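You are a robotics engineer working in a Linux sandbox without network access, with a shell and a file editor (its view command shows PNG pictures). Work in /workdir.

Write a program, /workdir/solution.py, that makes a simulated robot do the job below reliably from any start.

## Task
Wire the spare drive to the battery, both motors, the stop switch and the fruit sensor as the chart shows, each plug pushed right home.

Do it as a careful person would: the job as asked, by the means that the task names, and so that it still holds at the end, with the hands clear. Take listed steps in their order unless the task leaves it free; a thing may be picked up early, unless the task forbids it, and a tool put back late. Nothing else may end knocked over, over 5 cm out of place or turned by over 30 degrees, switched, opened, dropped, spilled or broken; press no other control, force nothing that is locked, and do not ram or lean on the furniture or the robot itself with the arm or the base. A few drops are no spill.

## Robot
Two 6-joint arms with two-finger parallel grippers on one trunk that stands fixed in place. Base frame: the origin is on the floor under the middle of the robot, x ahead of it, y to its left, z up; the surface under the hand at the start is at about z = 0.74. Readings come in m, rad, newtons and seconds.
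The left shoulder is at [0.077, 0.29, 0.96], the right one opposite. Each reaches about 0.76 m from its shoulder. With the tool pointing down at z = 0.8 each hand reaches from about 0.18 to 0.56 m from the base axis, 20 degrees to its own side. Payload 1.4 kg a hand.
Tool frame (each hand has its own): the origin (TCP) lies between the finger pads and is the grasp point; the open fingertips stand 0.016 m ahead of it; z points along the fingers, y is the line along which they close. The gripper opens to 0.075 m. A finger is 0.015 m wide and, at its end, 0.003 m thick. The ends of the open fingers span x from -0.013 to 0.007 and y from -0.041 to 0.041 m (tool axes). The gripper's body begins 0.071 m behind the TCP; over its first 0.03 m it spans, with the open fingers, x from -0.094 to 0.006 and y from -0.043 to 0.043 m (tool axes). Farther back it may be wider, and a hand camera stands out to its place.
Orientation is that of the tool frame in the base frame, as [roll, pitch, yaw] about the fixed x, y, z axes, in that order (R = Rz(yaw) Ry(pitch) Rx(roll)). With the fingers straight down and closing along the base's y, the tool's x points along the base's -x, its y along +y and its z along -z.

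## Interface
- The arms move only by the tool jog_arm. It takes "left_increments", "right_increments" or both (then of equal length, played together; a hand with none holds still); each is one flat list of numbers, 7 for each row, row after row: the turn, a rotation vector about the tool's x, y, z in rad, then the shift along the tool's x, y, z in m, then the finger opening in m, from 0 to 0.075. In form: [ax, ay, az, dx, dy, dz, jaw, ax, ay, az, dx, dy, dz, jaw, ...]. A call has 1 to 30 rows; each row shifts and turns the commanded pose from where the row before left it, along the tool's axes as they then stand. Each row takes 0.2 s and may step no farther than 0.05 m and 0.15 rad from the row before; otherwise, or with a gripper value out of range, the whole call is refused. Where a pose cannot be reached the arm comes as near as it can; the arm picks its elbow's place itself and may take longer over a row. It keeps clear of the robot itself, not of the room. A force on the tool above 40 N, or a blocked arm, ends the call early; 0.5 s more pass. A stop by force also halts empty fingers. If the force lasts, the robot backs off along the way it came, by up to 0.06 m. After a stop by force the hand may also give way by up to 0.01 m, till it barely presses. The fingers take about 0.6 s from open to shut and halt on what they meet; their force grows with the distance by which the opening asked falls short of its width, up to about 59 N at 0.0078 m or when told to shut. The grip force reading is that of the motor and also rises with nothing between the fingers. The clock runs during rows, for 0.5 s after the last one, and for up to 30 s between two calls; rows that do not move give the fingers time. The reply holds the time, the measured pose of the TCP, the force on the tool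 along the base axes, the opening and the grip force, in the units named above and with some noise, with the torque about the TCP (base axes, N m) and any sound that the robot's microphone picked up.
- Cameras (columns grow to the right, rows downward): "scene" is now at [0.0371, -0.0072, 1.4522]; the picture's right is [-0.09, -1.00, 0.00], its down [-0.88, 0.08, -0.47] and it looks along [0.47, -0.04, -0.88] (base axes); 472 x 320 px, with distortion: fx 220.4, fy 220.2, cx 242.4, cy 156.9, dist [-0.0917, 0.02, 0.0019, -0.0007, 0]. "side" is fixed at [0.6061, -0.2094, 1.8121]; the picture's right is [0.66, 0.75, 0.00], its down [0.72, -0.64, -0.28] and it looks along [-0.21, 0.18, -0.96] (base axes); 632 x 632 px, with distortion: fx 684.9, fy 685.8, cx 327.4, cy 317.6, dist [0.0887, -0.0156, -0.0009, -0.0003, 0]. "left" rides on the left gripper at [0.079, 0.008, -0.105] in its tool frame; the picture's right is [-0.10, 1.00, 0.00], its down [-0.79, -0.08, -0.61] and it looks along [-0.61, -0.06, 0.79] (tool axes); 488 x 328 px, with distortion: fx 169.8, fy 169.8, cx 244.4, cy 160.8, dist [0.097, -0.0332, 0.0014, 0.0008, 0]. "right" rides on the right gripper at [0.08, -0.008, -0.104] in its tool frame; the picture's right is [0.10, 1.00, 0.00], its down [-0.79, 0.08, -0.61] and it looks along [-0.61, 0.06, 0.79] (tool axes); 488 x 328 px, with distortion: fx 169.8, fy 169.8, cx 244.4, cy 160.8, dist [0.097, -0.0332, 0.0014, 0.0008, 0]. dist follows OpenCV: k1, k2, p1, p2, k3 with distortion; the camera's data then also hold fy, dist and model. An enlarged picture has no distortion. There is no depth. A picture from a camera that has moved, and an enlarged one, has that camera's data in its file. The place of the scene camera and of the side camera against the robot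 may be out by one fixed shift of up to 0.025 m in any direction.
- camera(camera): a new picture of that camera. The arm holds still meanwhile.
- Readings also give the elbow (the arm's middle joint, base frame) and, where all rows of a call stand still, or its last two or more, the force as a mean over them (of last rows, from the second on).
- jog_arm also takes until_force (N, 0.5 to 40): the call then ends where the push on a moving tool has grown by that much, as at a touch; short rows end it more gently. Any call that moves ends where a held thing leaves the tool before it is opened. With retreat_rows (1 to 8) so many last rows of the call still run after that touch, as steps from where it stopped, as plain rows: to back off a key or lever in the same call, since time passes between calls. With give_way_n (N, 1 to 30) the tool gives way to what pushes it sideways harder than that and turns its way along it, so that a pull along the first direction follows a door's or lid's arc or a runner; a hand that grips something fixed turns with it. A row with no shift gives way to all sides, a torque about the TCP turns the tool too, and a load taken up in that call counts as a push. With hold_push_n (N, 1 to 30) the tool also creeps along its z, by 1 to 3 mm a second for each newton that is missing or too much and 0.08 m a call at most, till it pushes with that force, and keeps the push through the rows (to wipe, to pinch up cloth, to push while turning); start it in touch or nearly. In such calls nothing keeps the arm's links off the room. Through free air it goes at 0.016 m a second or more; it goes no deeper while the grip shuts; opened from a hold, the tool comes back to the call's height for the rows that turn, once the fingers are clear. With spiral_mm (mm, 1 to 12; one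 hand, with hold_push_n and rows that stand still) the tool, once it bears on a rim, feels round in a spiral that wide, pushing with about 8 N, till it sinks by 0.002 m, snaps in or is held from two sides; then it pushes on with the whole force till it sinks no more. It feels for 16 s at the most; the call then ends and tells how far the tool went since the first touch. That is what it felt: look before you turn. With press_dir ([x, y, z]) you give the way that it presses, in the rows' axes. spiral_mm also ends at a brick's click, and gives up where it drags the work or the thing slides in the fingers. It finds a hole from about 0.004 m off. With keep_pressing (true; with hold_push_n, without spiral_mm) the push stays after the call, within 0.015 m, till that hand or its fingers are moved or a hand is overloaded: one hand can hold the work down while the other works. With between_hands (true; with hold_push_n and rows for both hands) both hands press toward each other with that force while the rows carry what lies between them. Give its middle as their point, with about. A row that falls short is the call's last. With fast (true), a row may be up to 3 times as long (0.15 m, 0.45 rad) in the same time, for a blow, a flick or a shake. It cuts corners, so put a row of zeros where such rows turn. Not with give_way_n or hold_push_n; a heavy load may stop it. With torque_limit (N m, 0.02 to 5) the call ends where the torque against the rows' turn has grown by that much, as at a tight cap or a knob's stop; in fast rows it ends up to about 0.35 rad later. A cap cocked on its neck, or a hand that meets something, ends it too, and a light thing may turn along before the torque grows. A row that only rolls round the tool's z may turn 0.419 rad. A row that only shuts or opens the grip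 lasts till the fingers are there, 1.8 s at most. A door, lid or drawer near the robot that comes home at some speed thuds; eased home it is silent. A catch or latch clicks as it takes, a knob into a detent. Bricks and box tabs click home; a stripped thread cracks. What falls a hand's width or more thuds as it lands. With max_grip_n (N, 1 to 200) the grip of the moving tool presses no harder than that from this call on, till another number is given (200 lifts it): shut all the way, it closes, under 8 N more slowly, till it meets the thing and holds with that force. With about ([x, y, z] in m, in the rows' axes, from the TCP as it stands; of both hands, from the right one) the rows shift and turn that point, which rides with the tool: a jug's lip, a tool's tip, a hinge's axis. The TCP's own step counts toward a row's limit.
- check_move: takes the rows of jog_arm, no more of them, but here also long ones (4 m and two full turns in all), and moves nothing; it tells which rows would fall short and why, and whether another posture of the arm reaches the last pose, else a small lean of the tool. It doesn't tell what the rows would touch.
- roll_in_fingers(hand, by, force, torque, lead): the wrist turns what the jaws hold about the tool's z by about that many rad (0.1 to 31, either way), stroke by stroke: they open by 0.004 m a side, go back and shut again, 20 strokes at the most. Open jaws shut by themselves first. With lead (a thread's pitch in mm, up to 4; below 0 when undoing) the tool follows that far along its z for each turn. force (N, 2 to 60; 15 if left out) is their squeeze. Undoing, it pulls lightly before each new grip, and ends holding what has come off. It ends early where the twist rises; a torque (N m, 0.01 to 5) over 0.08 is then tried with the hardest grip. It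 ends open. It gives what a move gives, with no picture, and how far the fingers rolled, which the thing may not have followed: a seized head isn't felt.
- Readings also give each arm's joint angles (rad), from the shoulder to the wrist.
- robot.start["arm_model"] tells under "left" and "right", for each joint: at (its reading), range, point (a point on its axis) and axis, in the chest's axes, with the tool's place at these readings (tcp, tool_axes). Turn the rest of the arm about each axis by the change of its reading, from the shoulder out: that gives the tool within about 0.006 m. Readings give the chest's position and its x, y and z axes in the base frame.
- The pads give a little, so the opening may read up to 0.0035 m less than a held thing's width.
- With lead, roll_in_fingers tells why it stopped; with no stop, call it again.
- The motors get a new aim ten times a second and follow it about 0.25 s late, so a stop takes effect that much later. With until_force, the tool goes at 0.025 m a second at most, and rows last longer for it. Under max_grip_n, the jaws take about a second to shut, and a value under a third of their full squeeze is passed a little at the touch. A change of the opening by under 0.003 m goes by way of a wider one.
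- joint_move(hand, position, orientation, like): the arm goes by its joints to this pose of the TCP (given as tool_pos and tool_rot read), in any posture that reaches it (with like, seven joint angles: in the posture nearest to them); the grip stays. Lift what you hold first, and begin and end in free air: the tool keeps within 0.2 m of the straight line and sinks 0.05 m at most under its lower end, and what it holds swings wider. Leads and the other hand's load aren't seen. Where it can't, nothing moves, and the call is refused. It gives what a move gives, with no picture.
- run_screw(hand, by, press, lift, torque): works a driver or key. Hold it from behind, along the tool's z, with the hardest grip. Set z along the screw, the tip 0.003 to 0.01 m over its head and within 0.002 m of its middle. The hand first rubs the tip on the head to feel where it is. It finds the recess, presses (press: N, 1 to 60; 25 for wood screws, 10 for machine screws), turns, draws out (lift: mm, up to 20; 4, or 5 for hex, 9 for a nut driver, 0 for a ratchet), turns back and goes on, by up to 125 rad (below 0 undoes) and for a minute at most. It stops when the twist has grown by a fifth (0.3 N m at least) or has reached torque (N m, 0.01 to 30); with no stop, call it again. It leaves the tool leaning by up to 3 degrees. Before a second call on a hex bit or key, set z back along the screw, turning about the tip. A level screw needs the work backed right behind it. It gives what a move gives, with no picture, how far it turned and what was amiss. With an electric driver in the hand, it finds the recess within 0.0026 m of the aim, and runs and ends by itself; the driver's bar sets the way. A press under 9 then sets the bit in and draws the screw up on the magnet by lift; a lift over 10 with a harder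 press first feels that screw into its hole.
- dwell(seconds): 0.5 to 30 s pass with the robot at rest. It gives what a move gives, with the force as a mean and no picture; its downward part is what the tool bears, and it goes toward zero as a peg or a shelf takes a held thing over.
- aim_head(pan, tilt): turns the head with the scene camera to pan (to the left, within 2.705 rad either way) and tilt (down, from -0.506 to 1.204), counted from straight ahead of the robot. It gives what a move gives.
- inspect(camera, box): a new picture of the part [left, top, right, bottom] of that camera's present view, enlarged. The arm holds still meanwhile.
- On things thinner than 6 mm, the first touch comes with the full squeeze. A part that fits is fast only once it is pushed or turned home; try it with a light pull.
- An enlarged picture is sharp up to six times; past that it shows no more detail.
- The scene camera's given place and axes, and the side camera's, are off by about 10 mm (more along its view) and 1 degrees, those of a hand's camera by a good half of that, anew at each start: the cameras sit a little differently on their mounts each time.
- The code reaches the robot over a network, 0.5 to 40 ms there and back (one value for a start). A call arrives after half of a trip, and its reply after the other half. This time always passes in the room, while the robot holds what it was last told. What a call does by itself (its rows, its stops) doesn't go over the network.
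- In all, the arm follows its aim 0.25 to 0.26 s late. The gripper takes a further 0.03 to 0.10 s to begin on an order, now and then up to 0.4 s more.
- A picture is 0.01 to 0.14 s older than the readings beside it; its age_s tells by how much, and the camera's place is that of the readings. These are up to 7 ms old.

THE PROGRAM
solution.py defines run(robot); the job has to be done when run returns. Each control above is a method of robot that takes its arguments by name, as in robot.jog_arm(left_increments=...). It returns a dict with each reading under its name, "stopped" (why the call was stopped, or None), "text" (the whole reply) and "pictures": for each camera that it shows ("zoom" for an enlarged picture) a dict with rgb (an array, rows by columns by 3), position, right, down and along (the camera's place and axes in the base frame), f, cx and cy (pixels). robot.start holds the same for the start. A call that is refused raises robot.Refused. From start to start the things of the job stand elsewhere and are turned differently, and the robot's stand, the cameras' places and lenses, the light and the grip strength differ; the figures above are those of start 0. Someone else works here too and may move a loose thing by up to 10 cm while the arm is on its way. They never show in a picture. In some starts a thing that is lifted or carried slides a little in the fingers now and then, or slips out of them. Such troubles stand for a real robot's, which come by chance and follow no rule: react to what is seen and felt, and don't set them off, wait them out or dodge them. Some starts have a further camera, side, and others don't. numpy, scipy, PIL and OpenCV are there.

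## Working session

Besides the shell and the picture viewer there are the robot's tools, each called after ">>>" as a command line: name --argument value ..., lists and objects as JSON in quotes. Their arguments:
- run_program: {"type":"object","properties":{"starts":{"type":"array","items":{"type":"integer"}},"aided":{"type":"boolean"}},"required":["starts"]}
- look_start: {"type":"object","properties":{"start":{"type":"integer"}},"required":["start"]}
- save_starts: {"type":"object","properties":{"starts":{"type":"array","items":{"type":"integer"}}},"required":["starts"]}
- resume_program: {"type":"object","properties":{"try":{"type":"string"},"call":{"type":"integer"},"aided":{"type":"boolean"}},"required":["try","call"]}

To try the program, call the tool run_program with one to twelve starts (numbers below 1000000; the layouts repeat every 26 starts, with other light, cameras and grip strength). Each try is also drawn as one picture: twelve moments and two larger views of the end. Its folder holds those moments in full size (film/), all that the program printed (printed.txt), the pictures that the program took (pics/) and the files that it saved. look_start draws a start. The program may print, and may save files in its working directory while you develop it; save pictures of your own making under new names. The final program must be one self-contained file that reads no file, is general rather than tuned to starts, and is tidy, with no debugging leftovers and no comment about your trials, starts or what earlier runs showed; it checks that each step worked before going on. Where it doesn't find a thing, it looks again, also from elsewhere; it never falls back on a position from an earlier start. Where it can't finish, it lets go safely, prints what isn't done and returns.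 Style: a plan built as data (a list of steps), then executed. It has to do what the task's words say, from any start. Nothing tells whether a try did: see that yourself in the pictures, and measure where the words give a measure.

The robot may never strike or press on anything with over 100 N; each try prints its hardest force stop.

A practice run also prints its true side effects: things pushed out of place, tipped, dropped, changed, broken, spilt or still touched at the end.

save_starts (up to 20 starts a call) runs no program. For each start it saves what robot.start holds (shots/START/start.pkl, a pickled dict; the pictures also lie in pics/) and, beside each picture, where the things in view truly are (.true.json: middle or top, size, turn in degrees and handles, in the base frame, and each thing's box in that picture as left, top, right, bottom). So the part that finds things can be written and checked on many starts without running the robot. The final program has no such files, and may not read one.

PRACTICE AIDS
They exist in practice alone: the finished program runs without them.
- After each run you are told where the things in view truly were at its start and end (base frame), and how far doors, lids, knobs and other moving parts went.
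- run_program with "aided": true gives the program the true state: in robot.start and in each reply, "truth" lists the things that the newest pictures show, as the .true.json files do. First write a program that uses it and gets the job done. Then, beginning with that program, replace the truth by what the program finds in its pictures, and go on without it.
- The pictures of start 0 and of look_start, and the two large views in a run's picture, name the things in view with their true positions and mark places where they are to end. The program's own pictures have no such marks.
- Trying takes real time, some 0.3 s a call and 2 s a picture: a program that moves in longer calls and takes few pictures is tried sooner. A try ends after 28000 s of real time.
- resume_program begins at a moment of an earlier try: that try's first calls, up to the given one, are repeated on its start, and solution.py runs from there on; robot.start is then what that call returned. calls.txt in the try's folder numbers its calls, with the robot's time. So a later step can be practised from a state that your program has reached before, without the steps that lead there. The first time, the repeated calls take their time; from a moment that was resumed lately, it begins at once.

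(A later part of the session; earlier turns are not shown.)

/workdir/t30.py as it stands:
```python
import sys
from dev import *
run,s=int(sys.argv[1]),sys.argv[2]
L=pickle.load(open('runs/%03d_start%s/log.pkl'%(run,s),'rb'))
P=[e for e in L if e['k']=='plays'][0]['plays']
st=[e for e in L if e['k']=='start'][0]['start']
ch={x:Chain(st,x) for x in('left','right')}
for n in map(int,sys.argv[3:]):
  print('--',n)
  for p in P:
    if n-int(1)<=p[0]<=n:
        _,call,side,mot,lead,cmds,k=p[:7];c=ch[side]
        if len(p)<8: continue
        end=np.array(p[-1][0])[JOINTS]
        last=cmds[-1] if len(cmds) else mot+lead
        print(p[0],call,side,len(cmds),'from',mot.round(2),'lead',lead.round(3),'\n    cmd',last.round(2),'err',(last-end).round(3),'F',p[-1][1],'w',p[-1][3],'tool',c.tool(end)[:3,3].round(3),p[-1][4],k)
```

```bash
cd /workdir && sed -n 900,1330p final_v2.py
```

```text
# ---------------------------------------------------------------- the table from above

HEAD_AIMS = [(0.0, 1.05), (0.15, 1.1), (-0.15, 1.0)]
MAP_X = np.arange(TABLE_FRONT, 0.08, 0.001)
MAP_Y = np.arange(-TABLE_HALF_WIDTH, TABLE_HALF_WIDTH, 0.001)
STRIPS = np.array_split(MAP_Y, 4)
ALONG_PLUG = np.arange(-0.03, 0.0251, 0.002)
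HOME_WITHIN = 0.002

# A loose plug; `covered` lists the places along it where another lead lies over it.
Plug = namedtuple("Plug", "colour pose covered")
# The loose plugs, the gap before each plug in a socket, and for each lead a map of where it lies.
Survey = namedtuple("Survey", "loose gaps leads")
# A cable's points from above, how far along it each is, and the lead that lies over it, if any.
Course = namedtuple("Course", "points run under")


def seated(socket, short=0.0):
    """The pose of a plug in this socket that is `short` of home."""
    return shift(*SOCKETS[socket].place) @ shift(-PLUG_HALF[0] - short)


def sight_gap(view, camera, colours, socket):
    """How far the plug in this socket is from home, or None if there is none in it."""
    guess = inv(camera) @ seated(socket, 0.002)
    doubt = np.array([0.25, 0.01, 0.01, 0.003, 0.0002, 0.0001])
    found = find_plug(view, colours, COLOUR_AT[socket], guess, doubt)
    if found is None:
        return None
    x, y, z = (inv(seated(socket)) @ camera @ found)[:3, 3]
    return -x if np.hypot(y, z) < 0.003 else None


def bounds(strip):
    return corners((MAP_X.mean(), strip.mean(), 0.01), [0.175, 0.18, 0.01])


def mask_standing(view, camera, gaps):
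    """Hides the units and the plugs in their sockets."""
    boxes = [corners((low + high) / 2, (high - low) / 2) for low, high in zip(BOX_LOW, BOX_HIGH)]
    for points in boxes + [apply(seated(*entry), corners(0, PLUG_HALF)) for entry in gaps.items()]:
        view.mask_out(apply(inv(camera), points), 0.001)


def flatten(view, camera, maps, strip, height):
    """The colour maps of a strip of the table from straight above, for things at this height."""
    spots = np.stack(np.broadcast_arrays(MAP_X[:, None], strip[None], height), axis=-1)
    pixels = view.pixels(apply(inv(camera), spots))
    shown = view.shows(pixels) & (abs(strip) < TABLE_HALF_WIDTH)
    return {name: sample(image, pixels) * shown for name, image in maps.items()}


def spot_plugs(view, camera, maps, strip):
    """The plugs on this strip of the table, each with how surely it is one."""
    wider = np.arange(strip[0] - 0.02, strip[-1] + 0.02, 0.001)
    flat = flatten(view, camera, maps, wider, PLUG_HALF[2])
    headings = [turn(z=angle) for angle in np.linspace(0, 2 * np.pi, 36, endpoint=False)]
    doubt = np.array([0.2, 0.1, 0.15, 0.004, 0.002, 0.0015])
    boot = np.outer(np.arange(-0.023, -0.016, 0.002), [1, 0, 0])
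    top = np.interp(ALONG_PLUG, [-0.025, -0.017, -0.015, 0.015, 0.017], [3, 6, 9, 9, 3]) * 1e-3
    ridge = np.column_stack([ALONG_PLUG, 0 * top, top])

    def at(image, plugs, points):
        return sample(image, view.pixels(np.array([apply(plug, points) for plug in plugs])))

    found = []
    for colour in LEAD_COLOURS:
        others = other_leads(maps, colour)
        cover = cv2.GaussianBlur(flat[colour], (0, 0), 6)
        peaks = (cover > 0.4) & (cover == cv2.dilate(cover, np.ones((15, 15))))
        for row, column in sorted(zip(*np.nonzero(peaks)), key=lambda peak: -cover[peak])[:5]:
            spot = inv(camera) @ shift(MAP_X[row], wider[column], PLUG_HALF[2])
            trials = [spot @ heading @ shift(along)
                      for heading in headings for along in (-0.006, 0, 0.006)]
            fits = sum(at(image, trials, points).mean(axis=1) for image, points in [
                (maps["black"], boot), (maps[colour] + others / 2, boot - [0.011, 0, 0]),
                (2 * maps[colour] + others, corners(0, [0.011, 0.004, 0.004]))])
            plug, score = search_plug(view, maps, colour, trials[np.argmax(fits)], doubt)
            if score > 0.35:
                pin = (ALONG_PLUG > PLUG_HALF[0]) * at(maps["white"], [plug], ridge)[0]
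                covered = ALONG_PLUG[at(others, [plug], ridge)[0] - pin > 0.7]
                found.append((score, Plug(colour, camera @ plug, covered)))
    return found


def likeliest(found, gaps):
    """The surest of these finds, so that no lead has more than two plugs."""
    loose = []
    for _, plug in sorted(found, key=lambda entry: -entry[0]):
        same = [other.pose[:3, 3] for other in loose if other.colour == plug.colour]
        count = len(same) + sum(COLOUR_AT[socket] == plug.colour for socket in gaps)
        if count < 2 and all(norm(place - plug.pose[:3, 3]) > 0.015 for place in same):
            loose.append(plug)
    return loose


def trace(leads, first, last):
    """A cable's course between two plugs, as the cheapest way over the maps of the leads."""
    shares = np.array([cv2.blur(leads[name], (2, 2))[::2, ::2] for name in LEAD_COLOURS])
    own = shares[LEAD_COLOURS.index(first.colour)]
    costs = 1 + 8 * (1 - own) + 100 * np.maximum(1 - shares.sum(axis=0), 0) ** 2
    cells = np.arange(own.size).reshape(own.shape)
    sources = np.tile(cells[:-1, 1:-1].ravel(), 4)
    steps = np.repeat([(0, 1), (1, -1), (1, 0), (1, 1)], len(sources) // 4, axis=0)
    targets = sources + steps @ [own.shape[1], 1]
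    weights = (costs.flat[sources] + costs.flat[targets]) * norm(steps, axis=1)
    graph = coo_matrix((weights, (sources, targets)), shape=(own.size, own.size))
    places = np.array(list(product(MAP_X[::2], MAP_Y[::2])))
    rear = np.outer(ALONG_PLUG[ALONG_PLUG < 0], [1, 0, 0])
    start, end = [cdist(apply(plug.pose, rear)[:, :2], places).argmin(axis=1)
                  for plug in (first, last)]
    before = dijkstra(graph, directed=False, indices=end[0], return_predecessors=True)[1]
    path = list(start[::-1])
    while before[path[-1]] >= 0:
        path.append(before[path[-1]])
    path.extend(end[1:])
    along = shares.reshape(len(shares), -1)[:, path]
    hidden = (own.flat[path] < 0.15) & (along.max(axis=0) > 0.6)
    hidden &= np.cumsum(hidden) > 1
    run = np.r_[0, np.cumsum(norm(np.diff(places[path], axis=0), axis=1))]
    under = np.where(hidden, np.array(LEAD_COLOURS)[along.argmax(axis=0)], "")
    return Course(places[path], run, under)


class Overview:
    """The head's camera, placed in the bench frame by the row of units."""

    def __init__(self, robot):
        self.camera = Camera(robot, "scene")
        for pan, tilt in HEAD_AIMS:
            robot.aim_head(pan=pan, tilt=tilt)
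            whole = self.camera.look()
            guess = inv(USUAL_BENCH) @ whole.told_pose
            self.place = match_colours(whole, guess, np.array([5, 5, 20, 40, 70, 10]) * 1e-3)
            views = [self.look(corners((0, y, 0.04), [0, 0.16, 0.04])) for y in (0.26, 0, -0.28)]
            self.place, sockets = locate_camera(views, self.place, guess, spread(0.03, 1), SOCKETS,
                                                WIDE_SEARCH)
            if len(sockets) >= 7:
                self.bench = shift(*(whole.told_pose @ inv(self.place))[:2, 3], TABLE_Z)
                self.colours = Colours(whole, self.place)
                return
        raise Setback("the row of units is not in sight")

    def look(self, points):
        return self.camera.look(apply(inv(self.place), points))

    def gap_at(self, socket, view):
        """The gap before the plug in this socket; looks closer unless it is plainly home."""
        short = sight_gap(view, self.place, self.colours, socket)
        if short is None or short > HOME_WITHIN / 2:
            view = self.look(apply(seated(socket), corners(0, 0.03)))
            short = sight_gap(view, self.place, self.colours, socket)
        return short

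    def survey(self, filled):
        """Looks at the sockets that should be `filled`, and at everything on the table."""
        views = [self.look(bounds(strip)) for strip in STRIPS]
        ends = [strip[-1] for strip in STRIPS]
        gaps = {socket: self.gap_at(socket, views[np.searchsorted(ends, SOCKETS[socket].place[1])])
                for socket in sorted(filled)}
        gaps = {socket: short for socket, short in gaps.items() if short is not None}
        found, flats = [], []
        for view, strip in zip(views, STRIPS):
            mask_standing(view, self.place, gaps)
            maps = self.colours.maps(view.rgb)
            found += spot_plugs(view, self.place, maps, strip)
            maps["white"] *= self.colours.outshines_table(view.rgb)
            flats.append(flatten(view, self.place, maps, strip, 0.003))
        leads = {name: np.clip(3 * np.hstack([flat[name] for flat in flats]) - 0.7, 0, 1)
                 for name in LEAD_COLOURS}
        return Survey(likeliest(found, gaps), gaps, leads)


def search_table(hand, gaps):
    """The plugs that a hand's camera finds from a few places over its half of the table."""
    found = []
    with suppress(Setback):
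        hand.move(hand.waypoint(GATE))
        for y in hand.sign * np.array([0.4, 0.2, 0]):
            hand.move(hand_pose((-0.15, y, TRAVEL_HEIGHT), 0, 0), rest=3)
            for strip in sorted(STRIPS, key=lambda strip: abs(strip.mean() - y))[:2]:
                view, camera = hand.look(bounds(strip)), hand.tool @ hand.mount
                mask_standing(view, camera, gaps)
                found += spot_plugs(view, camera, hand.colours.maps(view.rgb), strip)
    hand.park()
    return found


# ---------------------------------------------------------------- choosing grasps and places

PUSH_LEAN = np.radians(40)  # a plug gripped with this lean can be pushed into any socket
GRIP_AHEAD = 0.009  # how far a gripped plug's middle is ahead of the tool's
HOVER = 0.07
ABOVE_CABLES = 0.008  # fingertips this high over the table close over a cable
RISE_X = -0.145  # from this x on, a wired cable rises toward its socket
DRAGGED_WITHIN = 0.13  # what lies on a cable this near to where it is lifted goes up with it
ARM_SPAN = 0.68
LANE_X = -0.115  # the middle of the strip of table where leads are laid

# Where a plug may be laid down: x, y, heading.
SPOT_X, SPOT_Y = np.arange(-0.18, -0.075, 0.01), np.arange(-0.52, 0.53, 0.02)
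SPOTS = np.reshape(np.meshgrid(SPOT_X, SPOT_Y, np.radians(np.arange(-90, 91, 15))), (3, -1))

# A finger in sections from its tip up: z, x of its front edge, thickness.
FINGER_SECTIONS = np.array([(16, -6, 3), (1, -19, 5), (-20, -35, 11), (-34, -51, 17),
                            (-44, -70, 22), (-52, -94, 29), (-71, -94, 30)]) * 1e-3
FINGER_SKIN = np.array([
    (x, y, z) for z in np.arange(0.016, -0.072, -0.006)
    for front, thickness in [[np.interp(-z, -FINGER_SECTIONS[:, 0], FINGER_SECTIONS[:, k])
                              for k in (1, 2)]]
    for x in np.linspace(front, 0.007, 2 + int(-front / 0.012)) for y in (0, thickness)])
BODY_SKIN = np.array([
    *product(np.linspace(-0.094, 0.006, 7), (-0.045, 0, 0.045), (-0.071, -0.086, -0.101)),
    *product((0.02, 0.04, 0.062, 0.08, 0.098), (-0.022, 0, 0.022), (-0.088, -0.105, -0.122))])

# A way to grip: the tool in the plug's frame, the opening, the part of the plug that the fingers
# need free, where the fingertips close (z from the table), and whether it can be inserted so.
Grasp = namedtuple("Grasp", "cost tool opening span sweep inserts")
# What a hand is to do with a plug. `spot` is where to lay it down, if only for want of better.
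Move = namedtuple("Move", "cost action hand plug grasp socket spot hoist", defaults=[None] * 3)
# How far along y a lead is first drawn, where it is then lifted until it hangs free, the loose
# leads that it may drag along, and where its lower plug is landed.
Hoist = namedtuple("Hoist", "draw foot drags landing", defaults=[None])


def by_cost(choices):
    return sorted(choices, key=lambda choice: choice.cost)


def list_grasps():
    """From the plain grasp to those that are high, skewed, tipped sideways or off the middle."""
    grasps = []
    tips = [(0, 0.0045), (0, ABOVE_CABLES), *product((-12, 12, -24, 24), [0.001])]
    for skew, (roll, lowest), lean, along in product((0, -15, 15, -30, 30), tips, (40, 25, 10, 0),
                                                     (0, 0.012)):
        cost = abs(skew) / 20 + abs(roll) / 10 + (40 - lean) / 15 + 100 * along
        cost += 1.5 * (lowest == ABOVE_CABLES)
        skew, roll, lean = np.radians([skew, roll, lean])
        opening = max(0.025 if roll else 0.028, 0.022 / np.cos(skew) + 0.018 * abs(np.tan(skew)))
        behind = GRIP_AHEAD * np.sin(lean) / np.sin(PUSH_LEAN)
        tool = turn(z=skew) @ turn(x=roll) @ hand_pose((-behind, 0, 0), 0, lean)
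        ends = apply(tool, np.concatenate(on_fingers(FINGER_SKIN[:4], opening)))
        tool = shift(along, 0, lowest - PLUG_HALF[2] - ends[:, 2].min()) @ tool
        span = (along - 0.009 - 0.008 * np.tan(lean), along + 0.008)
        ends[:, 2] -= ends[:, 2].min()
        sweep = np.concatenate([ends + [along + x, 0, lowest] for x in (-0.016, 0, 0.016)])
        grasps.append(Grasp(cost, tool, opening, span, sweep, along == 0 and lean == PUSH_LEAN))
    return by_cost(grasps)


GRASPS = list_grasps()
PLAIN = GRASPS[0]


def level(plug):
    """The plug's pose less its roll."""
    x, y, z = plug[:3, 0]
    return shift(*plug[:3, 3]) @ turn(z=np.arctan2(y, x)) @ turn(y=-np.arcsin(z))


def squared(grasp):
    """The tool in the plug's frame once the closing fingers have turned the plug square."""
    square = Rotation.align_vectors([[0, 1, 0]], [grasp.tool[:3, 1]])[0].as_matrix()
    along = shift(np.mean(grasp.span))
    tool = along @ pose(square) @ inv(along) @ grasp.tool
    return shift(y=-tool[1, 3]) @ tool


def grasp_pose(plug, grasp):
    """The tool's pose for this grasp, with the fingertips kept off the table."""
    tool = level(plug) @ grasp.tool
    tips = apply(tool, np.concatenate(on_fingers(FINGER_SKIN[:4], grasp.opening)))
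    return shift(z=max(0, 0.001 - tips[:, 2].min())) @ tool


def raised(tool, height):
    """The tool drawn up between its fingers, so that they pass nothing beside them."""
    across = tool[:3, 1]
    return shift(*height * unit_length([0, 0, 1] - across[2] * across)) @ tool


def clearance(tool, opening, plugs):
    """How near the gripper comes to the units and to the plugs at these poses."""
    points = apply(tool, np.concatenate(on_fingers(FINGER_SKIN, opening) + [BODY_SKIN]))
    outside = [np.maximum(BOX_LOW[:, None] - points, points - BOX_HIGH[:, None])]
    outside += [abs(apply(inv(plug), points)[None] + [0.003, 0, 0]) - PLUG_HALF - [0.007, 0, 0]
                for plug in plugs]
    return norm(np.maximum(np.concatenate(outside), 0), axis=-1).min()


def place_of(plug):
    return plug.pose[:3, 3]


def obstacles(survey, but):
    return ([plug.pose for plug in survey.loose if plug is not but]
            + [seated(*entry) for entry in survey.gaps.items()])


def first_of(moves):
    return next(filter(None, moves), None)


class Planner:
    """Chooses the next move on the table as a survey shows it.

    A lead's first plug is brought to its socket by way of a hoist, so that the lead comes to lie
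    on top of all others, with its second plug on the bare table toward the end of the row.
    """

    def __init__(self, hands, survey, lifted, failed):
        self.hands, self.survey, self.lifted, self.failed = hands, survey, lifted, failed
        self.anchored = {COLOUR_AT[socket] for socket in survey.gaps}
        self.distances = {colour: cv2.distanceTransform(np.uint8(lead < 0.5), cv2.DIST_L2, 3)
                          for colour, lead in survey.leads.items()}

    def loose(self, colour):
        return [plug for plug in self.survey.loose if plug.colour == colour]

    def owner(self, colour):
        """The hand on the side of the unit that this lead goes to."""
        _, unit = CHART[colour]
        return self.hands[int(SOCKETS[unit].place[1] < 0)]

    def servers(self, socket):
        """The hands that can push a plug into this socket, the nearer one first."""
        hands = [hand for hand in self.hands if
                 all(hand.reaches(seated(socket, short) @ PLAIN.tool) for short in (-0.01, 0.04))]
        return sorted(hands, key=lambda hand: hand.stretch(SOCKETS[socket].place))

    def room(self, colours, places):
        """How far these places are from the leads of these colours."""
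        cells = 1000 * (places[..., 1::-1] - [MAP_Y[0], MAP_X[0]])
        distances = [sample(self.distances[colour], cells) for colour in colours]
        return 0.001 * np.min([np.full(cells.shape[:-1], 1000), *distances], axis=0)

    def lifted_since(self, colour):
        """The leads that were lifted later than this one, and so may lie over it."""
        return takewhile(lambda other: other != colour, reversed(self.lifted))

    def hoisting(self, move):
        """Adds to a move how its lead is lifted clear of the others, and the cost of that.

        The lead is peeled off the table up to where another lies over it. From under a wired
        lead it is drawn out flat, or it would catch on the loop and pull that out.
        """
        plug = move.plug
        ends = [other for other in self.loose(plug.colour) if other is not plug] or [plug]
        points, run, under = trace(self.survey.leads, plug, ends[0])
        way = np.copysign(1, points[0, 1] - points[-1, 1])
        along = way * points[:, 1]
        peeled = min(run[under != ""], default=np.inf) - DRAGGED_WITHIN
        foot = np.interp(peeled, run, along) + max(-peeled, 0)
        for colour in self.anchored & {*under, *self.lifted_since(plug.colour)}:
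            crossings = along[self.room([colour], points[None])[0] < 0.005]
            anchors = [way * SOCKETS[socket].place[1] for socket in self.survey.gaps
                       if COLOUR_AT[socket] == colour]
            if len(crossings):
                foot = max(foot, crossings.max() + 0.15, max(anchors) + 0.1)
        place = np.array([LANE_X, way * min(foot, SPOT_Y[-1]), 0])
        draw = max(0, way * place[1] - along[0])
        drags = set(under[run < DRAGGED_WITHIN]) - self.anchored - {""}
        cost = 40 * draw + 100 * (draw > 0 and move.hand.stretch(place) > ARM_SPAN)
        return move._replace(cost=move.cost + cost + 15 * len(drags),
                             hoist=Hoist(way * draw, place, drags))

    def snagging(self, plug, grasp):
        """The cost of the risk that this grasp catches another lead along with the plug."""
        others = set(LEAD_COLOURS) - {plug.colour}
        sweep = apply(level(plug.pose), grasp.sweep)[None]
        lying = (self.room(others, sweep) < 0.005) & (grasp.sweep[:, 2] < ABOVE_CABLES)
        rising = (self.room(others & self.anchored, sweep) < 0.005) & (sweep[..., 0] > RISE_X)
        covered = (grasp.span[0] < plug.covered) & (plug.covered < grasp.span[1])
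        return np.inf if lying.any() or covered.any() else 10 * rising.any()

    def grasp(self, hand, plug, to_insert=False):
        """The plainest grasp of this plug that the hand reaches without touching anything else.

        It is none that has failed at this place, and each one that has adds to its cost.
        """
        if hand.stretch(place_of(plug)) > ARM_SPAN:
            return None
        plugs = [other for other in obstacles(self.survey, plug)
                 if norm(other[:3, 3] - place_of(plug)) < 0.22]
        failed = [move.grasp.tool for move in self.failed
                  if move.hand is hand and norm(place_of(move.plug) - place_of(plug)) < 0.01]
        grasps = [grasp._replace(cost=grasp.cost + self.snagging(plug, grasp) + 2 * len(failed))
                  for grasp in GRASPS if (grasp.inserts or not to_insert)
                  and all(grasp.tool is not other for other in failed)]
        for grasp in by_cost(grasp for grasp in grasps if grasp.cost < np.inf):
            tool = grasp_pose(plug.pose, grasp)
            if (all(clearance(raised(tool, height), grasp.opening, plugs) > 0.0025
                    for height in (0, 0.015, 0.03, 0.05, HOVER))
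                    and hand.reaches(raised(tool, HOVER)) and hand.gets_to(tool)):
                return grasp
        return None

    def spot(self, move, takers, near, far_end):
        """A bare place `near` another to which the move can bring its plug for one of `takers`."""
        hand, plug = move.hand, move.plug
        x, y, heading = SPOTS
        places = np.column_stack([x, y, 0 * x + PLUG_HALF[2]])
        ways = np.column_stack([np.cos(heading), np.sin(heading), 0 * x])
        axes = places + np.multiply.outer([-0.025, -0.01, 0.005, 0.018], ways)
        free = self.room(set(LEAD_COLOURS) - {plug.colour}, axes).min(axis=0)
        free = np.minimum(free, self.room(self.anchored - {plug.colour}, axes).min(axis=0) - 0.01)
        costs = norm((places - near) * [10, 4, 0], axis=1) + 60 * np.maximum(0.022 - free, 0)
        costs += 10 * np.maximum(TABLE_FRONT + 0.06 - (x - 0.08 * ways[:, 0]), 0)
        costs -= 0.4 * (unit_length(places - far_end) * ways).sum(axis=1)
        if plug.colour in self.anchored:
            costs[norm(places - 0.06 * ways - far_end, axis=1) > CABLE_LENGTH - 0.08] = np.inf
            costs[norm(places - place_of(plug), axis=1) < 0.04] = np.inf
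        plugs = obstacles(self.survey, plug)
        for index in np.argsort(costs)[:np.isfinite(costs).sum()]:
            spot = shift(*places[index]) @ turn(z=heading[index])
            tool = spot @ squared(move.grasp)
            takes = [spot @ turn(z=skew) @ PLAIN.tool for skew in (-0.15, 0.15)]
            able = [taker for taker in takers if taker.stretch(places[index]) < ARM_SPAN]
            if (able and hand.stretch(places[index]) < ARM_SPAN
                    and clearance(spot @ PLAIN.tool, 0.04, plugs) > 0.008
                    and clearance(tool, 0.03, plugs) > 0.005 and hand.reaches(tool)
                    and any(all(map(taker.reaches, takes)) and all(map(taker.gets_to, takes))
                            for taker in able) and hand.gets_to(tool)):
                return spot
        return None

    def lane(self, move, held_y, way):
        """Where a hoisted lead is best laid: the place of the held plug, about at `held_y`, and
        that of the hanging one, which lies toward greater y if `way` is 1."""
```

```bash
cd /workdir && sed -n 1330,1760p final_v2.py
```

```text
        that of the hanging one, which lies toward greater y if `way` is 1."""
        held = np.array(list(product(SPOT_X, held_y + np.arange(-0.06, 0.07, 0.02), SPOT_X[3:])))
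        hanging = np.column_stack([held[:, 2], held[:, 1] + way * LEAD_LENGTH])
        lines = np.linspace(held[:, :2], hanging, 48, axis=1)
        others = set(LEAD_COLOURS) - {move.plug.colour}
        crowding = np.maximum(0.03 - self.room(others - self.anchored, lines), 0)
        costs = 300 * crowding.mean(axis=1) + abs(held[:, 1] - held_y)
        costs += 30 * np.maximum(0.03 - self.room(others, lines[:, [0, -1]]), 0).sum(axis=1)
        costs += 20 * np.maximum(abs(lines[:, [0, -1], 0] - LANE_X) - 0.04, 0).sum(axis=1)
        costs += 100 * np.maximum(abs(lines[..., 1]).max(axis=1) - SPOT_Y[-1], 0)
        costs += [100 * max(move.hand.stretch([*place, 0]) - HOIST_SPAN, 0) for place in hanging]
        return np.c_[lines[np.argmin(costs), [0, -1]], np.zeros(2)]

    def landing(self, move):
        """A bare place for a hoisted lead's lower plug, out along the row from its socket."""
        hand = move.hand
        aim = [LANE_X, SOCKETS[move.socket].place[1] + 0.43 * hand.sign, 0]
        places = np.array([place for place in product(SPOT_X[3:], SPOT_Y, [0])
                           if hand.stretch(place) < HOIST_SPAN])
        free = self.room(set(LEAD_COLOURS) - {move.plug.colour}, places[None])[0]
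        return places[np.argmin(norm(places - aim, axis=1) + 4 * np.maximum(0.04 - free, 0))]

    def grips(self, colour):
        """The moves that take up this lead to lay it down."""
        return [Move(3 + grasp.cost + 6 * (hand is not self.owner(colour)), "lay_down", hand, plug,
                     grasp) for hand in self.hands for plug in self.loose(colour)
                for grasp in [self.grasp(hand, plug)] if grasp]

    def insertions(self, hands, colour, socket):
        """The moves by which one of these hands inserts a loose plug of this lead."""
        return [Move(grasp.cost + rank, "insert", hand, plug, grasp, socket)
                for rank, hand in enumerate(hands) for plug in self.loose(colour)
                for grasp in [self.grasp(hand, plug, to_insert=True)] if grasp]

    def placing(self, move):
        """Adds to a hoist where its lead is to lie; None if there is no place for it."""
        owner = self.owner(move.plug.colour)
        if move.socket:
            near, landing = [LANE_X, SOCKETS[move.socket].place[1], 0], self.landing(move)
        else:
            held_y = 0.48 * owner.sign if move.hand is owner else -owner.bench[1, 3] / 2
            near, landing = self.lane(move, held_y, -owner.sign)
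            landing[1] = np.clip(landing[1] - 0.06 * owner.sign, *SPOT_Y[[0, -1]])  # draws it taut
        move = move._replace(spot=self.spot(move, [owner], near, landing),
                             hoist=move.hoist._replace(landing=landing))
        return move if move.socket or move.spot is not None else None

    def best_hoist(self, moves):
        """The best of these moves, unless it is better first to take away a lead on top."""
        moves = [self.hoisting(move) for move in moves]
        for colour in sorted(set().union(*[move.hoist.drags for move in moves])):
            detour = 1 + self.lifted.count(colour) ** 2
            moves += [self.hoisting(move._replace(cost=move.cost + detour))
                      for move in self.grips(colour)]
        return first_of(map(self.placing, by_cost(moves)))

    def clearing(self, colour):
        """The move that takes away the loose lead which lies nearest to the plugs of this one."""
        places = np.array([[place_of(plug) for plug in self.loose(colour)]])
        others = [other for other in LEAD_COLOURS if places.size and other != colour
                  and other not in self.anchored]
        others.sort(key=lambda other: self.room([other], places).min())
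        return first_of(self.best_hoist(self.grips(other)) for other in others)

    def fetching(self, colour):
        """The next move that brings a plug of this lead beyond its unit, where no loop will lie."""
        owner, unit = self.owner(colour), SOCKETS[CHART[colour][1]]
        if colour in self.anchored or any(
                owner.sign * (place_of(plug) - unit.place)[1] > 0
                and self.grasp(owner, plug) for plug in self.loose(colour)):
            return None
        return self.best_hoist(self.grips(colour)) or self.clearing(colour)

    def first_plug(self, colour, port, unit):
        owner = self.owner(colour)
        socket = port if owner in self.servers(port) else unit
        return self.best_hoist(self.insertions([owner], colour, socket) + self.grips(colour))

    def second_plug(self, colour, filled, socket):
        takers, anchor = self.servers(socket), seated(filled, 0.025)[:3, 3]
        near = [LANE_X, SOCKETS[socket].place[1], 0]
        for move in by_cost(self.insertions(takers, colour, socket)) or by_cost(self.grips(colour)):
            spot = self.spot(move, takers, near, anchor)
            if move.socket or spot is not None:
                return move._replace(spot=spot)
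        return None

    def regrips(self, action, socket):
        """The moves that take hold of the plug in this socket, whose pin is covered by the unit."""
        colour = COLOUR_AT[socket]
        plug = Plug(colour, seated(socket, self.survey.gaps[socket]), np.array([PIN_TIP]))
        return [Move(6 * (hand is not self.owner(colour)), action, hand, plug, PLAIN, socket)
                for hand in self.servers(socket)]

    def wiring(self, colour):
        """The next move for this lead, or None if it is wired or no move is possible.

        If the second plug cannot be had, the lead is hoisted anew by its first.
        """
        gaps, (port, unit) = self.survey.gaps, CHART[colour]
        for socket in port, unit:
            if gaps.get(socket, 0) > HOME_WITHIN:
                return first_of(self.regrips("press_home", socket))
        if colour not in self.anchored:
            return self.first_plug(colour, port, unit) or self.clearing(colour)
        filled, socket = (port, unit) if port in gaps else (unit, port)
        if socket in gaps:
            return None
        return (self.second_plug(colour, filled, socket) or self.clearing(colour)
                or self.best_hoist(self.regrips("insert", filled)))


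# ---------------------------------------------------------------- handling plugs

CARRY_HEIGHT = 0.075
PIN_LENGTH = PIN_TIP - PLUG_HALF[0]
ENTERING_FORCES = (3, 5, 7, 8, 8)
SEATING_FORCES = (14, 18, 23)


def grip_width(roll):
    """The opening read with a plug that stands in the fingers rolled by so much."""
    return 0.0145 * (abs(np.cos(roll)) + abs(np.sin(roll))) + 0.0006


class Worker:
    """Carries out one move. `held` is the plug's pose in the tool's frame."""

    def __init__(self, move, free_sockets):
        self.move, self.hand, self.free_sockets = move, move.hand, free_sockets
        self.colour = move.plug.colour
        self.held = None

    def take(self):
        """Comes down on the plug, looking at it anew on the way, and grips it."""
        hand, plug, grasp = self.hand, self.move.plug.pose, self.move.grasp
        hand.jaw = grasp.opening
        hand.move(*hand.way_to(raised(grasp_pose(plug, grasp), HOVER)))
        doubt = np.array([0.2, 0.1, 0.12, 0.007, 0.007, 0.003])
        for height, within in ((0.03, 0.004), (0.016, 0.002), (0, 0.0015)):
            plug = hand.sight_plug(self.colour, plug, doubt)
            if plug is None:
                raise Setback(f"the {self.colour} plug is not where it was seen")
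            doubt = np.array([0.1, 0.05, 0.05, 0.003, 0.002, 0.002])
            hand.settle(raised(grasp_pose(plug, grasp), height), within)
        hand.grip(0)
        roll = (gap(hand.tool @ inv(squared(grasp)), plug)[0] + np.pi / 4) % (np.pi / 2) - np.pi / 4
        width = hand.read("grip_width")
        if not 0.013 < width < grip_width(abs(roll) + 0.05) + 0.0015:
            raise Setback(f"the fingers did not shut on the {self.colour} plug alone")
        self.held = inv(squared(grasp)) @ turn(x=roll if width > grip_width(0.1) else 0)

    def check_hold(self, doubt=spread(0.05, 0.003)):
        """Sees how the plug sits in the fingers now."""
        hand = self.hand
        for scale in (1, 3) if hand.read("grip_width") > 0.012 else ():
            plug = hand.sight_plug(self.colour, hand.tool @ self.held, scale * doubt)
            if plug is not None:
                self.held = inv(hand.tool) @ plug
                return
        raise Setback(f"the {self.colour} plug is not properly in the fingers")

    def tool_for(self, plug):
        """The tool's pose, with its fingers side by side, that puts the plug in line with this."""
        axis = self.held[:3, 0]
        up = unit_length(np.cross(axis, [0, 1, 0]))
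        return plug @ inv(pose(np.column_stack([axis, np.cross(up, axis), up]), self.held[:3, 3]))

    def carry(self, goal):
        """Draws the plug out from under what lies on it, lifts it and brings it to this pose."""
        hand, path = self.hand, []
        if (self.move.plug.covered > 0).any():
            path.append(shift(*-0.03 * (hand.tool @ self.held)[:3, 0]) @ raised(hand.tool, 0.003))
        path.append(raised(path[-1] if path else hand.tool, 0.02))
        middle, (x, y, _) = apply(path[-1] @ self.held, [(0, 0, 0), (-0.025, 0, 0)])
        lift = [np.clip(x, -0.14, CLEAR_OF_ROW), y, CARRY_HEIGHT] - middle
        hand.move(*path, shift(*lift) @ path[-1])
        if self.move.hoist:
            self.hoist(self.tool_for(goal))
        else:
            hand.move(self.tool_for(goal))

    def hoist(self, goal):
        """Lifts the whole lead, lands its lower plug and pays the cable out in an arc."""
        hand, (draw, foot, _, landing) = self.hand, self.move.hoist
        hand.move(shift(y=draw) @ hand.tool, self.aloft(foot), self.aloft(landing), rest=10)
        touchdown = shift(z=LEAD_LENGTH + 0.02 - HOIST_HEIGHT) @ self.aloft(landing)
        hand.move(touchdown, shift(z=0.07) @ touchdown @ nudge(gap(touchdown, goal) / 2), goal)

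    def aloft(self, place):
        """The tool's pose at which the lead hangs free over this place."""
        tool = self.hand.aloft(place)
        return shift(*(tool[:3, 3] - apply(tool @ self.held, [-0.09, 0, 0]))[:2]) @ tool

    def set_down(self, spot):
        self.hand.move(self.tool_for(pose(spot[:3, :3], (*spot[:2, 3], CARRY_HEIGHT))))
        self.hand.settle(self.tool_for(shift(z=0.002) @ spot), 0.003)
        self.let_go()

    def let_go(self):
        hand = self.hand
        hand.relax()
        hand.grip(hand.jaw or max(PLAIN.opening, hand.read("grip_width") + 0.01))
        self.held = None
        hand.move(raised(hand.tool, 0.03))

    def give_up(self):
        """Lets go of the plug safely: in its socket, at its spot, or else on the table below."""
        hand = self.hand
        hand.relax()
        if self.held is not None and hand.read("grip_width") > 0.012 and not self.is_in():
            plug = level(hand.tool @ self.held)
            x, y, _ = plug[:3, 3]
            below = pose(plug[:3, :3], (min(x, CLEAR_OF_ROW), y, PLUG_HALF[2]))
            for spot in (self.move.spot, below)[self.move.spot is None:]:
                with suppress(Setback):
                    hand.relax()
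                    hand.move(shift(min(0, CLEAR_OF_ROW - x)) @ hand.tool)
                    return self.set_down(spot)
        self.let_go()

    def pin(self):
        """How deep the pin's tip is in the socket, and how far from its middle in y and z."""
        tip = apply(self.hand.tool @ self.held, [PIN_TIP, 0, 0]) - SOCKETS[self.move.socket].place
        return tip[0], tip[1:]

    def is_in(self):
        return self.move.socket is not None and self.pin()[0] > PIN_LENGTH / 2

    def at_depth(self, depth):
        return self.tool_for(seated(self.move.socket, PIN_LENGTH - depth))

    def face_socket(self, doubt, reaches):
        """Makes sure where the hand is before the socket."""
        views = self.hand.look_at_row()
        self.hand.drift = np.eye(4)
        self.hand.take_bearings(views, self.free_sockets, doubt, reaches)

    def sight_pin(self):
        self.hand.take_bearings([self.hand.look()], self.free_sockets, spread(0.008, 0.002))
        return self.pin()

    def push(self, depth, force, **options):
        """Draws the pin to this depth and adds a force to it, given in the bench's axes."""
        hand = self.hand
        angles = hand.solve(self.at_depth(depth), hand.angles)[0]
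        hand.press(angles, apply(self.held, [PIN_TIP, 0, 0]), force @ hand.tool[:3, :3], **options)

    def creep_up(self):
        """Brings the pin up to the socket in short steps, so that no joint has to turn back."""
        for depth in (-0.018, -0.012, -0.007):
            self.hand.move(self.at_depth(depth))
        self.check_hold()
        depth, aside = self.sight_pin()
        for _ in range(10):
            ahead = min(depth + 0.003, 0.002) if norm(aside) < 0.002 else min(depth, -0.001)
            self.hand.move(self.at_depth(ahead))
            depth, aside = self.pin()
            if depth > 0.0005 and norm(aside) < 0.0025:
                return

    def enter(self):
        """Presses the pin lightly into the socket's mouth; tells whether it has gone in."""
        depth, aside = self.sight_pin()
        for force in ENTERING_FORCES:
            if norm(aside) > 0.0045:
                break
            inward = -0.6 * aside / max(norm(aside), 0.0015)
            self.push(max(depth, 0) + 0.003, force * np.r_[1, inward])
            depth, aside = self.sight_pin()
            if depth > 0.0028 and norm(aside) < 0.001 or depth > 0.004 and norm(aside) < 0.0025:
                return True
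        return False

    def seat(self):
        """Pushes the plug home, harder each time until it snaps in or is seen to be there."""
        way = [float(part) for part in self.held[:3, 0]]
        for force in SEATING_FORCES:
            with suppress(Setback):
                self.push(PIN_LENGTH, np.array([11, 0, 0]), rest=8, hold_push_n=force,
                          press_dir=way, keep_pressing=True)
            if "snap" in self.hand.reply["text"]:
                return True
            self.hand.relax()
            self.check_hold()
            if self.sight_pin()[0] > PIN_LENGTH - 0.001:
                break
        return self.is_in()

    def insert(self):
        hand, socket = self.hand, self.move.socket
        self.carry(shift(CLEAR_OF_ROW, SOCKETS[socket].place[1], CARRY_HEIGHT))
        self.check_hold(np.array([0.12, 0.12, 0.05, 0.004, 0.002, 0.003]))
        home = self.at_depth(PIN_LENGTH)
        if clearance(home, 0.016, []) < 0.001 or not hand.reaches(home):
            raise Setback(f"the {self.colour} plug sits askew in the fingers")
        for search in [(spread(0.02, 0.005), NEAR_SEARCH), (spread(0.03, 0.01), WIDE_SEARCH)] * 2:
            hand.move(self.at_depth(-0.025))
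            self.face_socket(*search)
            self.creep_up()
            if self.enter() and self.seat():
                return self.let_go()
            hand.relax()
        raise Setback(f"the {self.colour} plug does not enter the {socket}")

    def press_home(self):
        self.check_hold()
        self.face_socket(spread(0.02, 0.005), NEAR_SEARCH)
        self.seat()
        self.let_go()

    def lay_down(self):
        self.carry(shift(z=CARRY_HEIGHT - PLUG_HALF[2]) @ self.move.spot)
        self.set_down(self.move.spot)


# ---------------------------------------------------------------- the job

MOVES_PER_LEAD = 10


class Job:
    """The steps of the plan.

    `tried` holds the sockets that a plug has been brought to, `home` those where one was last
    seen home. `survey` is None once a move has made it out of date.
    """

    def __init__(self, robot):
        self.robot = robot
        self.hands = [Hand(robot, "left"), Hand(robot, "right")]
        self.overview, self.survey = None, None
        self.tried, self.home = set(), set()
        self.lifted, self.failed = [], []

    def find_bench(self):
        for hand in self.hands:
            hand.park()
        self.overview = Overview(self.robot)

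    def calibrate(self):
        for hand in self.hands:
            hand.calibrate(self.overview.bench)
            hand.park()

    def fetch(self, colour):
        self.work_on(colour, Planner.fetching)

    def wire(self, colour):
        """Wires this lead, having made sure that those before it in the chart are still home."""
        for lead in LEAD_COLOURS[:LEAD_COLOURS.index(colour) + 1]:
            self.work_on(lead, Planner.wiring)

    def check(self):
        """Goes over all leads again and mends what is not home."""
        for lead in 2 * LEAD_COLOURS:
            self.work_on(lead, Planner.wiring)
        self.look()

    def look(self):
        self.survey = self.survey or self.overview.survey(self.tried)
        self.home = {socket for socket, short in self.survey.gaps.items() if short <= HOME_WITHIN}
        return self.survey

    def look_for(self, colour):
        """Surveys the table; if this lead lacks a plug to go on with, also by the hands."""
        loose, gaps, _ = self.look()
        if not set(CHART[colour]) <= set(gaps) and all(plug.colour != colour for plug in loose):
            finds = [find for hand in self.hands for find in search_table(hand, gaps)]
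            loose = loose + [plug for plug in likeliest(finds, gaps) if plug.colour == colour]
        return self.survey._replace(loose=loose)

    def work_on(self, colour, next_move):
        """Looks and moves by turns until the planner has nothing more to do for this lead."""
        for _ in range(MOVES_PER_LEAD):
            planner = Planner(self.hands, self.look_for(colour), self.lifted, self.failed)
            move = next_move(planner, colour)
            if move is None:
                return
            self.perform(move)

    def perform(self, move):
        """Carries out a move and parks the hand."""
        worker = Worker(move, set(SOCKETS) - set(self.survey.gaps))
        self.survey = None
        if move.action == "insert":
            self.tried.add(move.socket)
        try:
            worker.take()
            self.lifted.append(move.plug.colour)
            getattr(worker, move.action)()
        except Setback as setback:
            print(f"Setback with the {move.plug.colour} lead: {setback}.")
            self.failed.append(move)
            with suppress(Setback):
                worker.give_up()
        move.hand.park()


PLAN = [
    (Job.find_bench,),
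    (Job.calibrate,),
    (Job.wire, "red"),
    (Job.wire, "blue"),
    (Job.fetch, "white"),
    (Job.fetch, "green"),
    (Job.wire, "yellow"),
    (Job.wire, "white"),
    (Job.wire, "green"),
    (Job.check,),
]


def run(robot):
    job = Job(robot)
    try:
        for step, *arguments in PLAN:
            step(job, *arguments)
    except Setback as setback:
        print(f"Giving up: {setback}.")
    undone = [socket for socket in SOCKETS if socket not in job.home]
    print(f"Not done: no plug is home in the {', '.join(undone)}." if undone else
          "All ten plugs are home.")
```

```bash
cd /workdir && python t30.py 36 4177 62 71 81; python t30.py 36 4171 103; cat devrun.py; ls runs/036_start4177 runs/036_start4177/pics | head -30
```

```text
-- 62
61 240 left 1 from [-0.37  0.35  2.51 -0.4   2.13  1.23] lead [ 0.006  0.019 -0.014 -0.014  0.012  0.011] 
    cmd [-0.35  0.44  2.47 -0.44  2.14  1.26] err [ 0.007  0.017 -0.013 -0.008  0.01   0.015] F [-2.5, -0.4, 0.5] w 0.036 tool [0.398 0.482 0.783]  {}
62 242 left 1 from [-0.36  0.42  2.48 -0.43  2.13  1.24] lead [ 0.006  0.018 -0.014 -0.012  0.009  0.012] 
    cmd [-0.34  0.51  2.44 -0.48  2.14  1.27] err [ 0.004  0.028 -0.022 -0.019  0.003  0.016] F [-1.2, -1.5, 2.0] w 0.036 tool [0.401 0.48  0.769]  {}
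-- 71
70 260 left 1 from [-0.32  0.42  2.29 -0.03  2.23  1.28] lead [ 0.006  0.019 -0.016 -0.01   0.015  0.014] 
    cmd [-0.33  0.48  2.27 -0.08  2.18  1.23] err [-0.006  0.02  -0.01  -0.027 -0.017 -0.018] F [-3.3, -1.4, 1.0] w 0.036 tool [0.4   0.482 0.78 ]  {}
71 262 left 1 from [-0.33  0.46  2.28 -0.05  2.2   1.25] lead [-0.005  0.019 -0.012 -0.02  -0.015 -0.013] 
    cmd [-0.33  0.54  2.26 -0.13  2.18  1.24] err [-0.005  0.025 -0.014 -0.029 -0.014 -0.   ] F [-0.8, -1.0, 2.6] w 0.036 tool [0.4   0.482 0.764]  {}
-- 81
81 282 left 1 from [-0.46  0.46  2.19  0.07  1.9   1.15] lead [ 0.008  0.017 -0.012 -0.016 -0.012 -0.01 ] 
    cmd [-0.44  0.53  2.18  0.01  1.94  1.21] err [ 0.006  0.024 -0.014 -0.024  0.015  0.012] F [-3.8, -1.1, 2.5] w 0.036 tool [0.403 0.485 0.764]  {}
81 283 left 1 from [-0.45  0.51  2.2   0.03  1.93  1.2 ] lead [ 0.006  0.021 -0.013 -0.019  0.013  0.011] 
    cmd [-0.44  0.53  2.18  0.01  1.94  1.21] err [ 0.006  0.024 -0.012 -0.024  0.013  0.012] F [-4.6, -1.1, 4.6] w 0.036 tool [0.403 0.486 0.765]  {}
81 284 left 1 from [-0.45  0.51  2.19  0.03  1.93  1.2 ] lead [ 0.006  0.024 -0.013 -0.022  0.013  0.01 ] 
    cmd [-0.44  0.53  2.18  0.01  1.94  1.21] err [ 0.006  0.022 -0.011 -0.026  0.014  0.011] F [-4.4, -1.5, 4.7] w 0.036 tool [0.403 0.486 0.764]  {}
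81 285 left 1 from [-0.45  0.51  2.19  0.03  1.93  1.2 ] lead [ 0.007  0.023 -0.011 -0.022  0.014  0.011] 
    cmd [-0.44  0.53  2.18  0.02  1.91  1.21] err [ 0.006  0.022 -0.011 -0.017 -0.014  0.01 ] F [-4.5, -1.4, 4.1] w 0.036 tool [0.403 0.485 0.764]  {}
81 286 left 1 from [-0.45  0.51  2.19  0.03  1.93  1.2 ] lead [ 0.006  0.024 -0.012 -0.017 -0.014  0.012] 
    cmd [-0.44  0.53  2.18  0.01  1.91  1.21] err [ 0.006  0.022 -0.011 -0.021 -0.014  0.011] F [-4.5, -1.4, 5.0] w 0.036 tool [0.403 0.485 0.764]  {}
81 287 left 0 from [-0.45  0.51  2.19  0.03  1.93  1.2 ] lead [ 0.006  0.023 -0.012 -0.018 -0.014  0.012] 
    cmd [-0.44  0.53  2.18  0.01  1.91  1.21] err [ 0.006  0.019 -0.011 -0.002 -0.014  0.01 ] F [-2.0, -0.1, 2.0] w 0.015 tool [0.406 0.487 0.765]  {}
-- 103
102 349 right 1 from [-0.06  0.35  2.25  0.35  2.04  1.67] lead [ 0.006  0.027  0.013 -0.014 -0.012  0.011] 
    cmd [-0.05  0.43  2.23  0.29  2.02  1.69] err [ 0.008  0.033 -0.015 -0.014 -0.009  0.015] F [-2.8, -0.2, 1.4] w 0.0356 tool [ 0.401 -0.355  0.78 ]  {}
102 350 right 1 from [-0.06  0.4   2.25  0.3   2.03  1.67] lead [ 0.008  0.025 -0.017 -0.014 -0.01   0.015] 
    cmd [-0.05  0.43  2.23  0.32  2.05  1.69] err [ 0.007  0.023 -0.015  0.013  0.013  0.015] F [-2.6, -0.6, 1.1] w 0.0356 tool [ 0.399 -0.355  0.777]  {}
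103 352 right 1 from [-0.06  0.41  2.25  0.3   2.04  1.67] lead [ 0.008  0.021 -0.016  0.014  0.012  0.014] 
    cmd [-0.05  0.49  2.23  0.24  2.02  1.69] err [ 0.008  0.025 -0.013 -0.043 -0.019  0.014] F [-1.9, 0.1, 2.4] w 0.0356 tool [ 0.397 -0.355  0.761]  {}

# ======== dev logging
import pickle,time,traceback,builtins
np.set_printoptions(precision=4, suppress=True, linewidth=170)
LOG=[];TXT=[];T0=time.process_time();CUR={}
def say(*a): TXT.append(' '.join(str(x) for x in a))
def print(*a): say('PRINT',*a);CUR.setdefault('p',[]).append(' '.join(str(x) for x in a)[:70])
def six(P): g=gap(np.eye(4),P);return np.r_[np.degrees(g[:3]),g[3:]*1e3].round(1)
def pk(v): return dict(jpg=cv2.imencode('.jpg',v.rgb.astype(np.uint8)[...,::-1],[1,97,cv2.IMWRITE_JPEG_SAMPLING_FACTOR,cv2.IMWRITE_JPEG_SAMPLING_FACTOR_444])[1],f=v.f,centre=v.centre,blind=cv2.imencode('.png',v.blind)[1])
def wrap(owner,name,after=None,before=None):
    f=owner[name] if isinstance(owner,dict) else getattr(owner,name)
    def g(*a,**k):
        if before: before(*a,**k)
        r=f(*a,**k)
        if after: after(r,*a,**k)
        return r
    if isinstance(owner,dict): owner[name]=g
    else: setattr(owner,name,g)
GL=globals()
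def _sp(r,*a): CUR['score']=max(CUR.get('score',-1),r[1])
def _fp(r,*a):
    if r[1]>CUR.get('share',0): CUR['share']=r[1];CUR['fit']=r[0]
wrap(GL,'search_plug',_sp);wrap(GL,'fit_plug',_fp)
def _find(r,view,colours,colour,guess,doubt):
    LOG.append(dict(k='plug',n=len(TXT),colour=colour,guess=guess,doubt=doubt,found=r,fit=CUR.get('fit'),score=CUR['score'],share=CUR.get('share'),tint=colours.tint,**pk(view)))
    if r is None or CUR['score']<.45 or CUR['share']<.7: say('    weak find',len(LOG)-1,colour,'%.2f %.2f'%(CUR['score'],CUR.get('share',0)),r is not None)
wrap(GL,'find_plug',_find,lambda *a:CUR.update(score=-1,share=0))
def _loc(r,views,camera,prior,doubt,names,reaches):
    CUR['ns']=len(r[1])
    if CUR.get('rows'): LOG.append(dict(k='row',n=len(TXT),views=[pk(v) for v in views],guess=prior,doubt=doubt,names=set(names),found=r[0],sockets=r[1]))
wrap(GL,'locate_camera',_loc)
def _cal(r,h,b):
    say('cal',h.side,len(h.fixes),np.degrees(h.errors[:9]).round(1),(h.errors[9:12]*1e3).round(1),h.errors[12:]);CUR['rows']=h.side=='right'
wrap(Hand,'calibrate',_cal)
def _take(h,reply):
    CUR['t']=reply.get('time_s',0)
    for l in reply.get('text','').split('\n'):
        if any(w in l for w in('sound','heard','click','thud','stopped','out of reach')): say('   TEXT',l)
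wrap(Arm,'take_in',before=_take)
def _sur(r,ov,filled):
    say('survey t=%.0f cpu=%.0f'%(CUR['t'],time.process_time()-T0),[round(float(v)*1e3,1) for v in r.gaps.values()],set(filled)-set(r.gaps) or '',len(r.loose),'MISSING' if len(r.loose)+len(r.gaps)<10 else '')
    LOG.append(dict(k='survey',n=len(TXT),loose=[tuple(p) for p in r.loose],gaps=r.gaps,place=ov.place,tint=ov.colours.tint,views=CUR.pop('tiles'),leads={k:cv2.imencode('.png',(v*255).astype(np.uint8))[1] for k,v in r.leads.items()}))
wrap(Overview,'survey',_sur)
wrap(GL,'spot_plugs',before=lambda view,camera,maps,strip:CUR.setdefault('tiles',[]).append(pk(view)))
def _perf(job,m):
    LOG.append(dict(k='hands',bench=job.hands[0].rough_bench,errors=[h.errors for h in job.hands]))
    say('MOVE call',CUR.get('calls'),m.action,m.hand.side,m.plug.colour,six(m.plug.pose).round().astype(int),'cov',(m.plug.covered*1e3).round().astype(int),'grasp %.1f'%m.grasp.cost,'->',m.socket,None if m.spot is None else six(m.spot)[2:5].round().astype(int),m.hoist and (np.r_[m.hoist.draw,m.hoist.foot[1],m.hoist.landing[:2]]*1e3).round().astype(int));CUR['moves']=CUR.get('moves','')+(m.plug.colour[0].upper() if m.action=='insert' else m.plug.colour[0])
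wrap(Job,'perform',before=_perf)
wrap(Hand,'sight_plug',lambda r,h,c,g,d:CUR.get('taking') and r is not None and say('   plug',six(r),'tool z %.1f'%(h.tool[2,3]*1e3)))
wrap(Worker,'take',lambda r,w,*a:(CUR.update(taking=0),say('   gripped',w.hand.read('grip_width'),six(w.hand.tool)[3:])),lambda *a:CUR.update(taking=1))
def _pin(w): d,a=w.pin();return (np.r_[d,a]*1e3).round(1)
wrap(Worker,'sight_pin',lambda r,w:say('   pin',CUR['pre'],'->',_pin(w),'F',w.hand.read('ft_force'),CUR['ns']),lambda w:CUR.update(pre=_pin(w)))
wrap(Worker,'face_socket',lambda r,w,*a:say('   pin face',CUR['pre'],'->',_pin(w),CUR['ns']),lambda w,*a:CUR.update(pre=_pin(w)))
wrap(Worker,'check_hold',lambda r,w,*a:say('   pin held',six(w.held@PLAIN.tool)))
wrap(Worker,'creep_up',lambda r,w:say('   pin creep',CUR.pop('steps')),lambda w:CUR.update(steps=[],w=w))
wrap(Hand,'move',lambda r,h,*a,**k:'steps' in CUR and CUR['steps'].append(_pin(CUR['w']).tolist()))
wrap(Worker,'push',before=lambda w,d,f,**k:say('   push',f.round(1),k.get('hold_push_n','')))
wrap(Worker,'enter',lambda r,w:r or say('   NO ENTRY'))
wrap(Worker,'let_go',before=lambda w:CUR.update(taking=0))
wrap(Worker,'give_up',before=lambda w:CUR.pop('steps',0))
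wrap(Arm,'relax',lambda r,h:norm(h.read('ft_force'))>4 and say('   relaxed',h.read('ft_force')))
wrap(GL,'search_table',lambda r,h,g:(say('search',h.side,[(p.colour,round(float(s),2),six(p.pose)[2:].round().astype(int).tolist()) for s,p in r]),LOG.append(dict(k='search',n=len(TXT),views=CUR.pop('tiles',[])))))
wrap(Hand,'gets_to',lambda r,h,g:(not r) and h.reaches(g) and CUR.update(body=CUR.get('body',0)+1))
wrap(Job,'perform',before=lambda j,m:CUR.get('body') and say('   body refusals',CUR.pop('body')))
PLAYS=[]
def _play(h,commands,rest,**k): PLAYS.append([len(TXT),CUR.get('calls'),h.side,h.motors.copy(),h.lead.copy(),np.array(commands),k])
def _played(h,reply): PLAYS and PLAYS[-1].append((reply[h.side+'_joint angles'],reply[h.side+'_ft_force'],reply[h.side+'_moment'],reply[h.side+'_grip_width'],reply.get('text','')[:200] if 'short' in reply.get('text','') else ''))
wrap(Arm,'play',before=_play);wrap(Arm,'take_in',before=_played)
wrap(Hand,'grip',lambda r,h,o:o==0 and say('   width',h.read('grip_width')))
def _aloft(r,h,*a,**k):
    if k.get('rest')==10:
        say('   aloft F',h.read('ft_force'))
        if SNAP: LOG.append(dict(k='snap',n=len(TXT),jpg=cv2.imencode('.jpg',h.robot.camera(camera='scene')['pictures']['scene']['rgb'][...,::-1])[1]))
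SNAP=1
wrap(Hand,'move',_aloft)
def _limit(job,m):
    if CUR.get('calls',0)>1200: raise Setback('dev limit')
wrap(Job,'perform',before=_limit)
_run=run
class Counted:
    def __init__(s,r): s.r=r
    def __getattr__(s,n):
        f=getattr(s.r,n)
        if not callable(f) or n=='Refused': return f
        def g(**k): CUR['calls']=CUR.get('calls',0)+1;return f(**k)
        return g
def run(robot):
    try: _run(Counted(robot))
    except Exception: say(traceback.format_exc());builtins.print(traceback.format_exc()[-600:])
    LOG.append(dict(k='plays',plays=PLAYS));LOG.append(dict(k='start',start={k:v for k,v in robot.start.items() if k!='pictures'}))
    pickle.dump(LOG,open('log.pkl','wb'));open('log.txt','w').write('\n'.join('%d %s'%x for x in enumerate(TXT)))
    builtins.print('moves',CUR.get('moves'),'cpu %.0f'%(time.process_time()-T0),'calls',CUR.get('calls'),[p.replace('Setback with the ','')[:55] for p in CUR.get('p',[])][-7:])
runs/036_start4177:
calls.txt
film
film.png
log.pkl
log.txt
pics
printed.txt
solution.py

runs/036_start4177/pics:
000_left.json
000_left.png
000_right.json
000_right.png
000_scene.json
000_scene.png
000_side.json
000_side.png
005_zoom.json
005_zoom.png
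006_zoom.json
006_zoom.png
007_zoom.json
007_zoom.png
008_zoom.json
008_zoom.png
012_zoom.json
012_zoom.png
013_zoom.json
```

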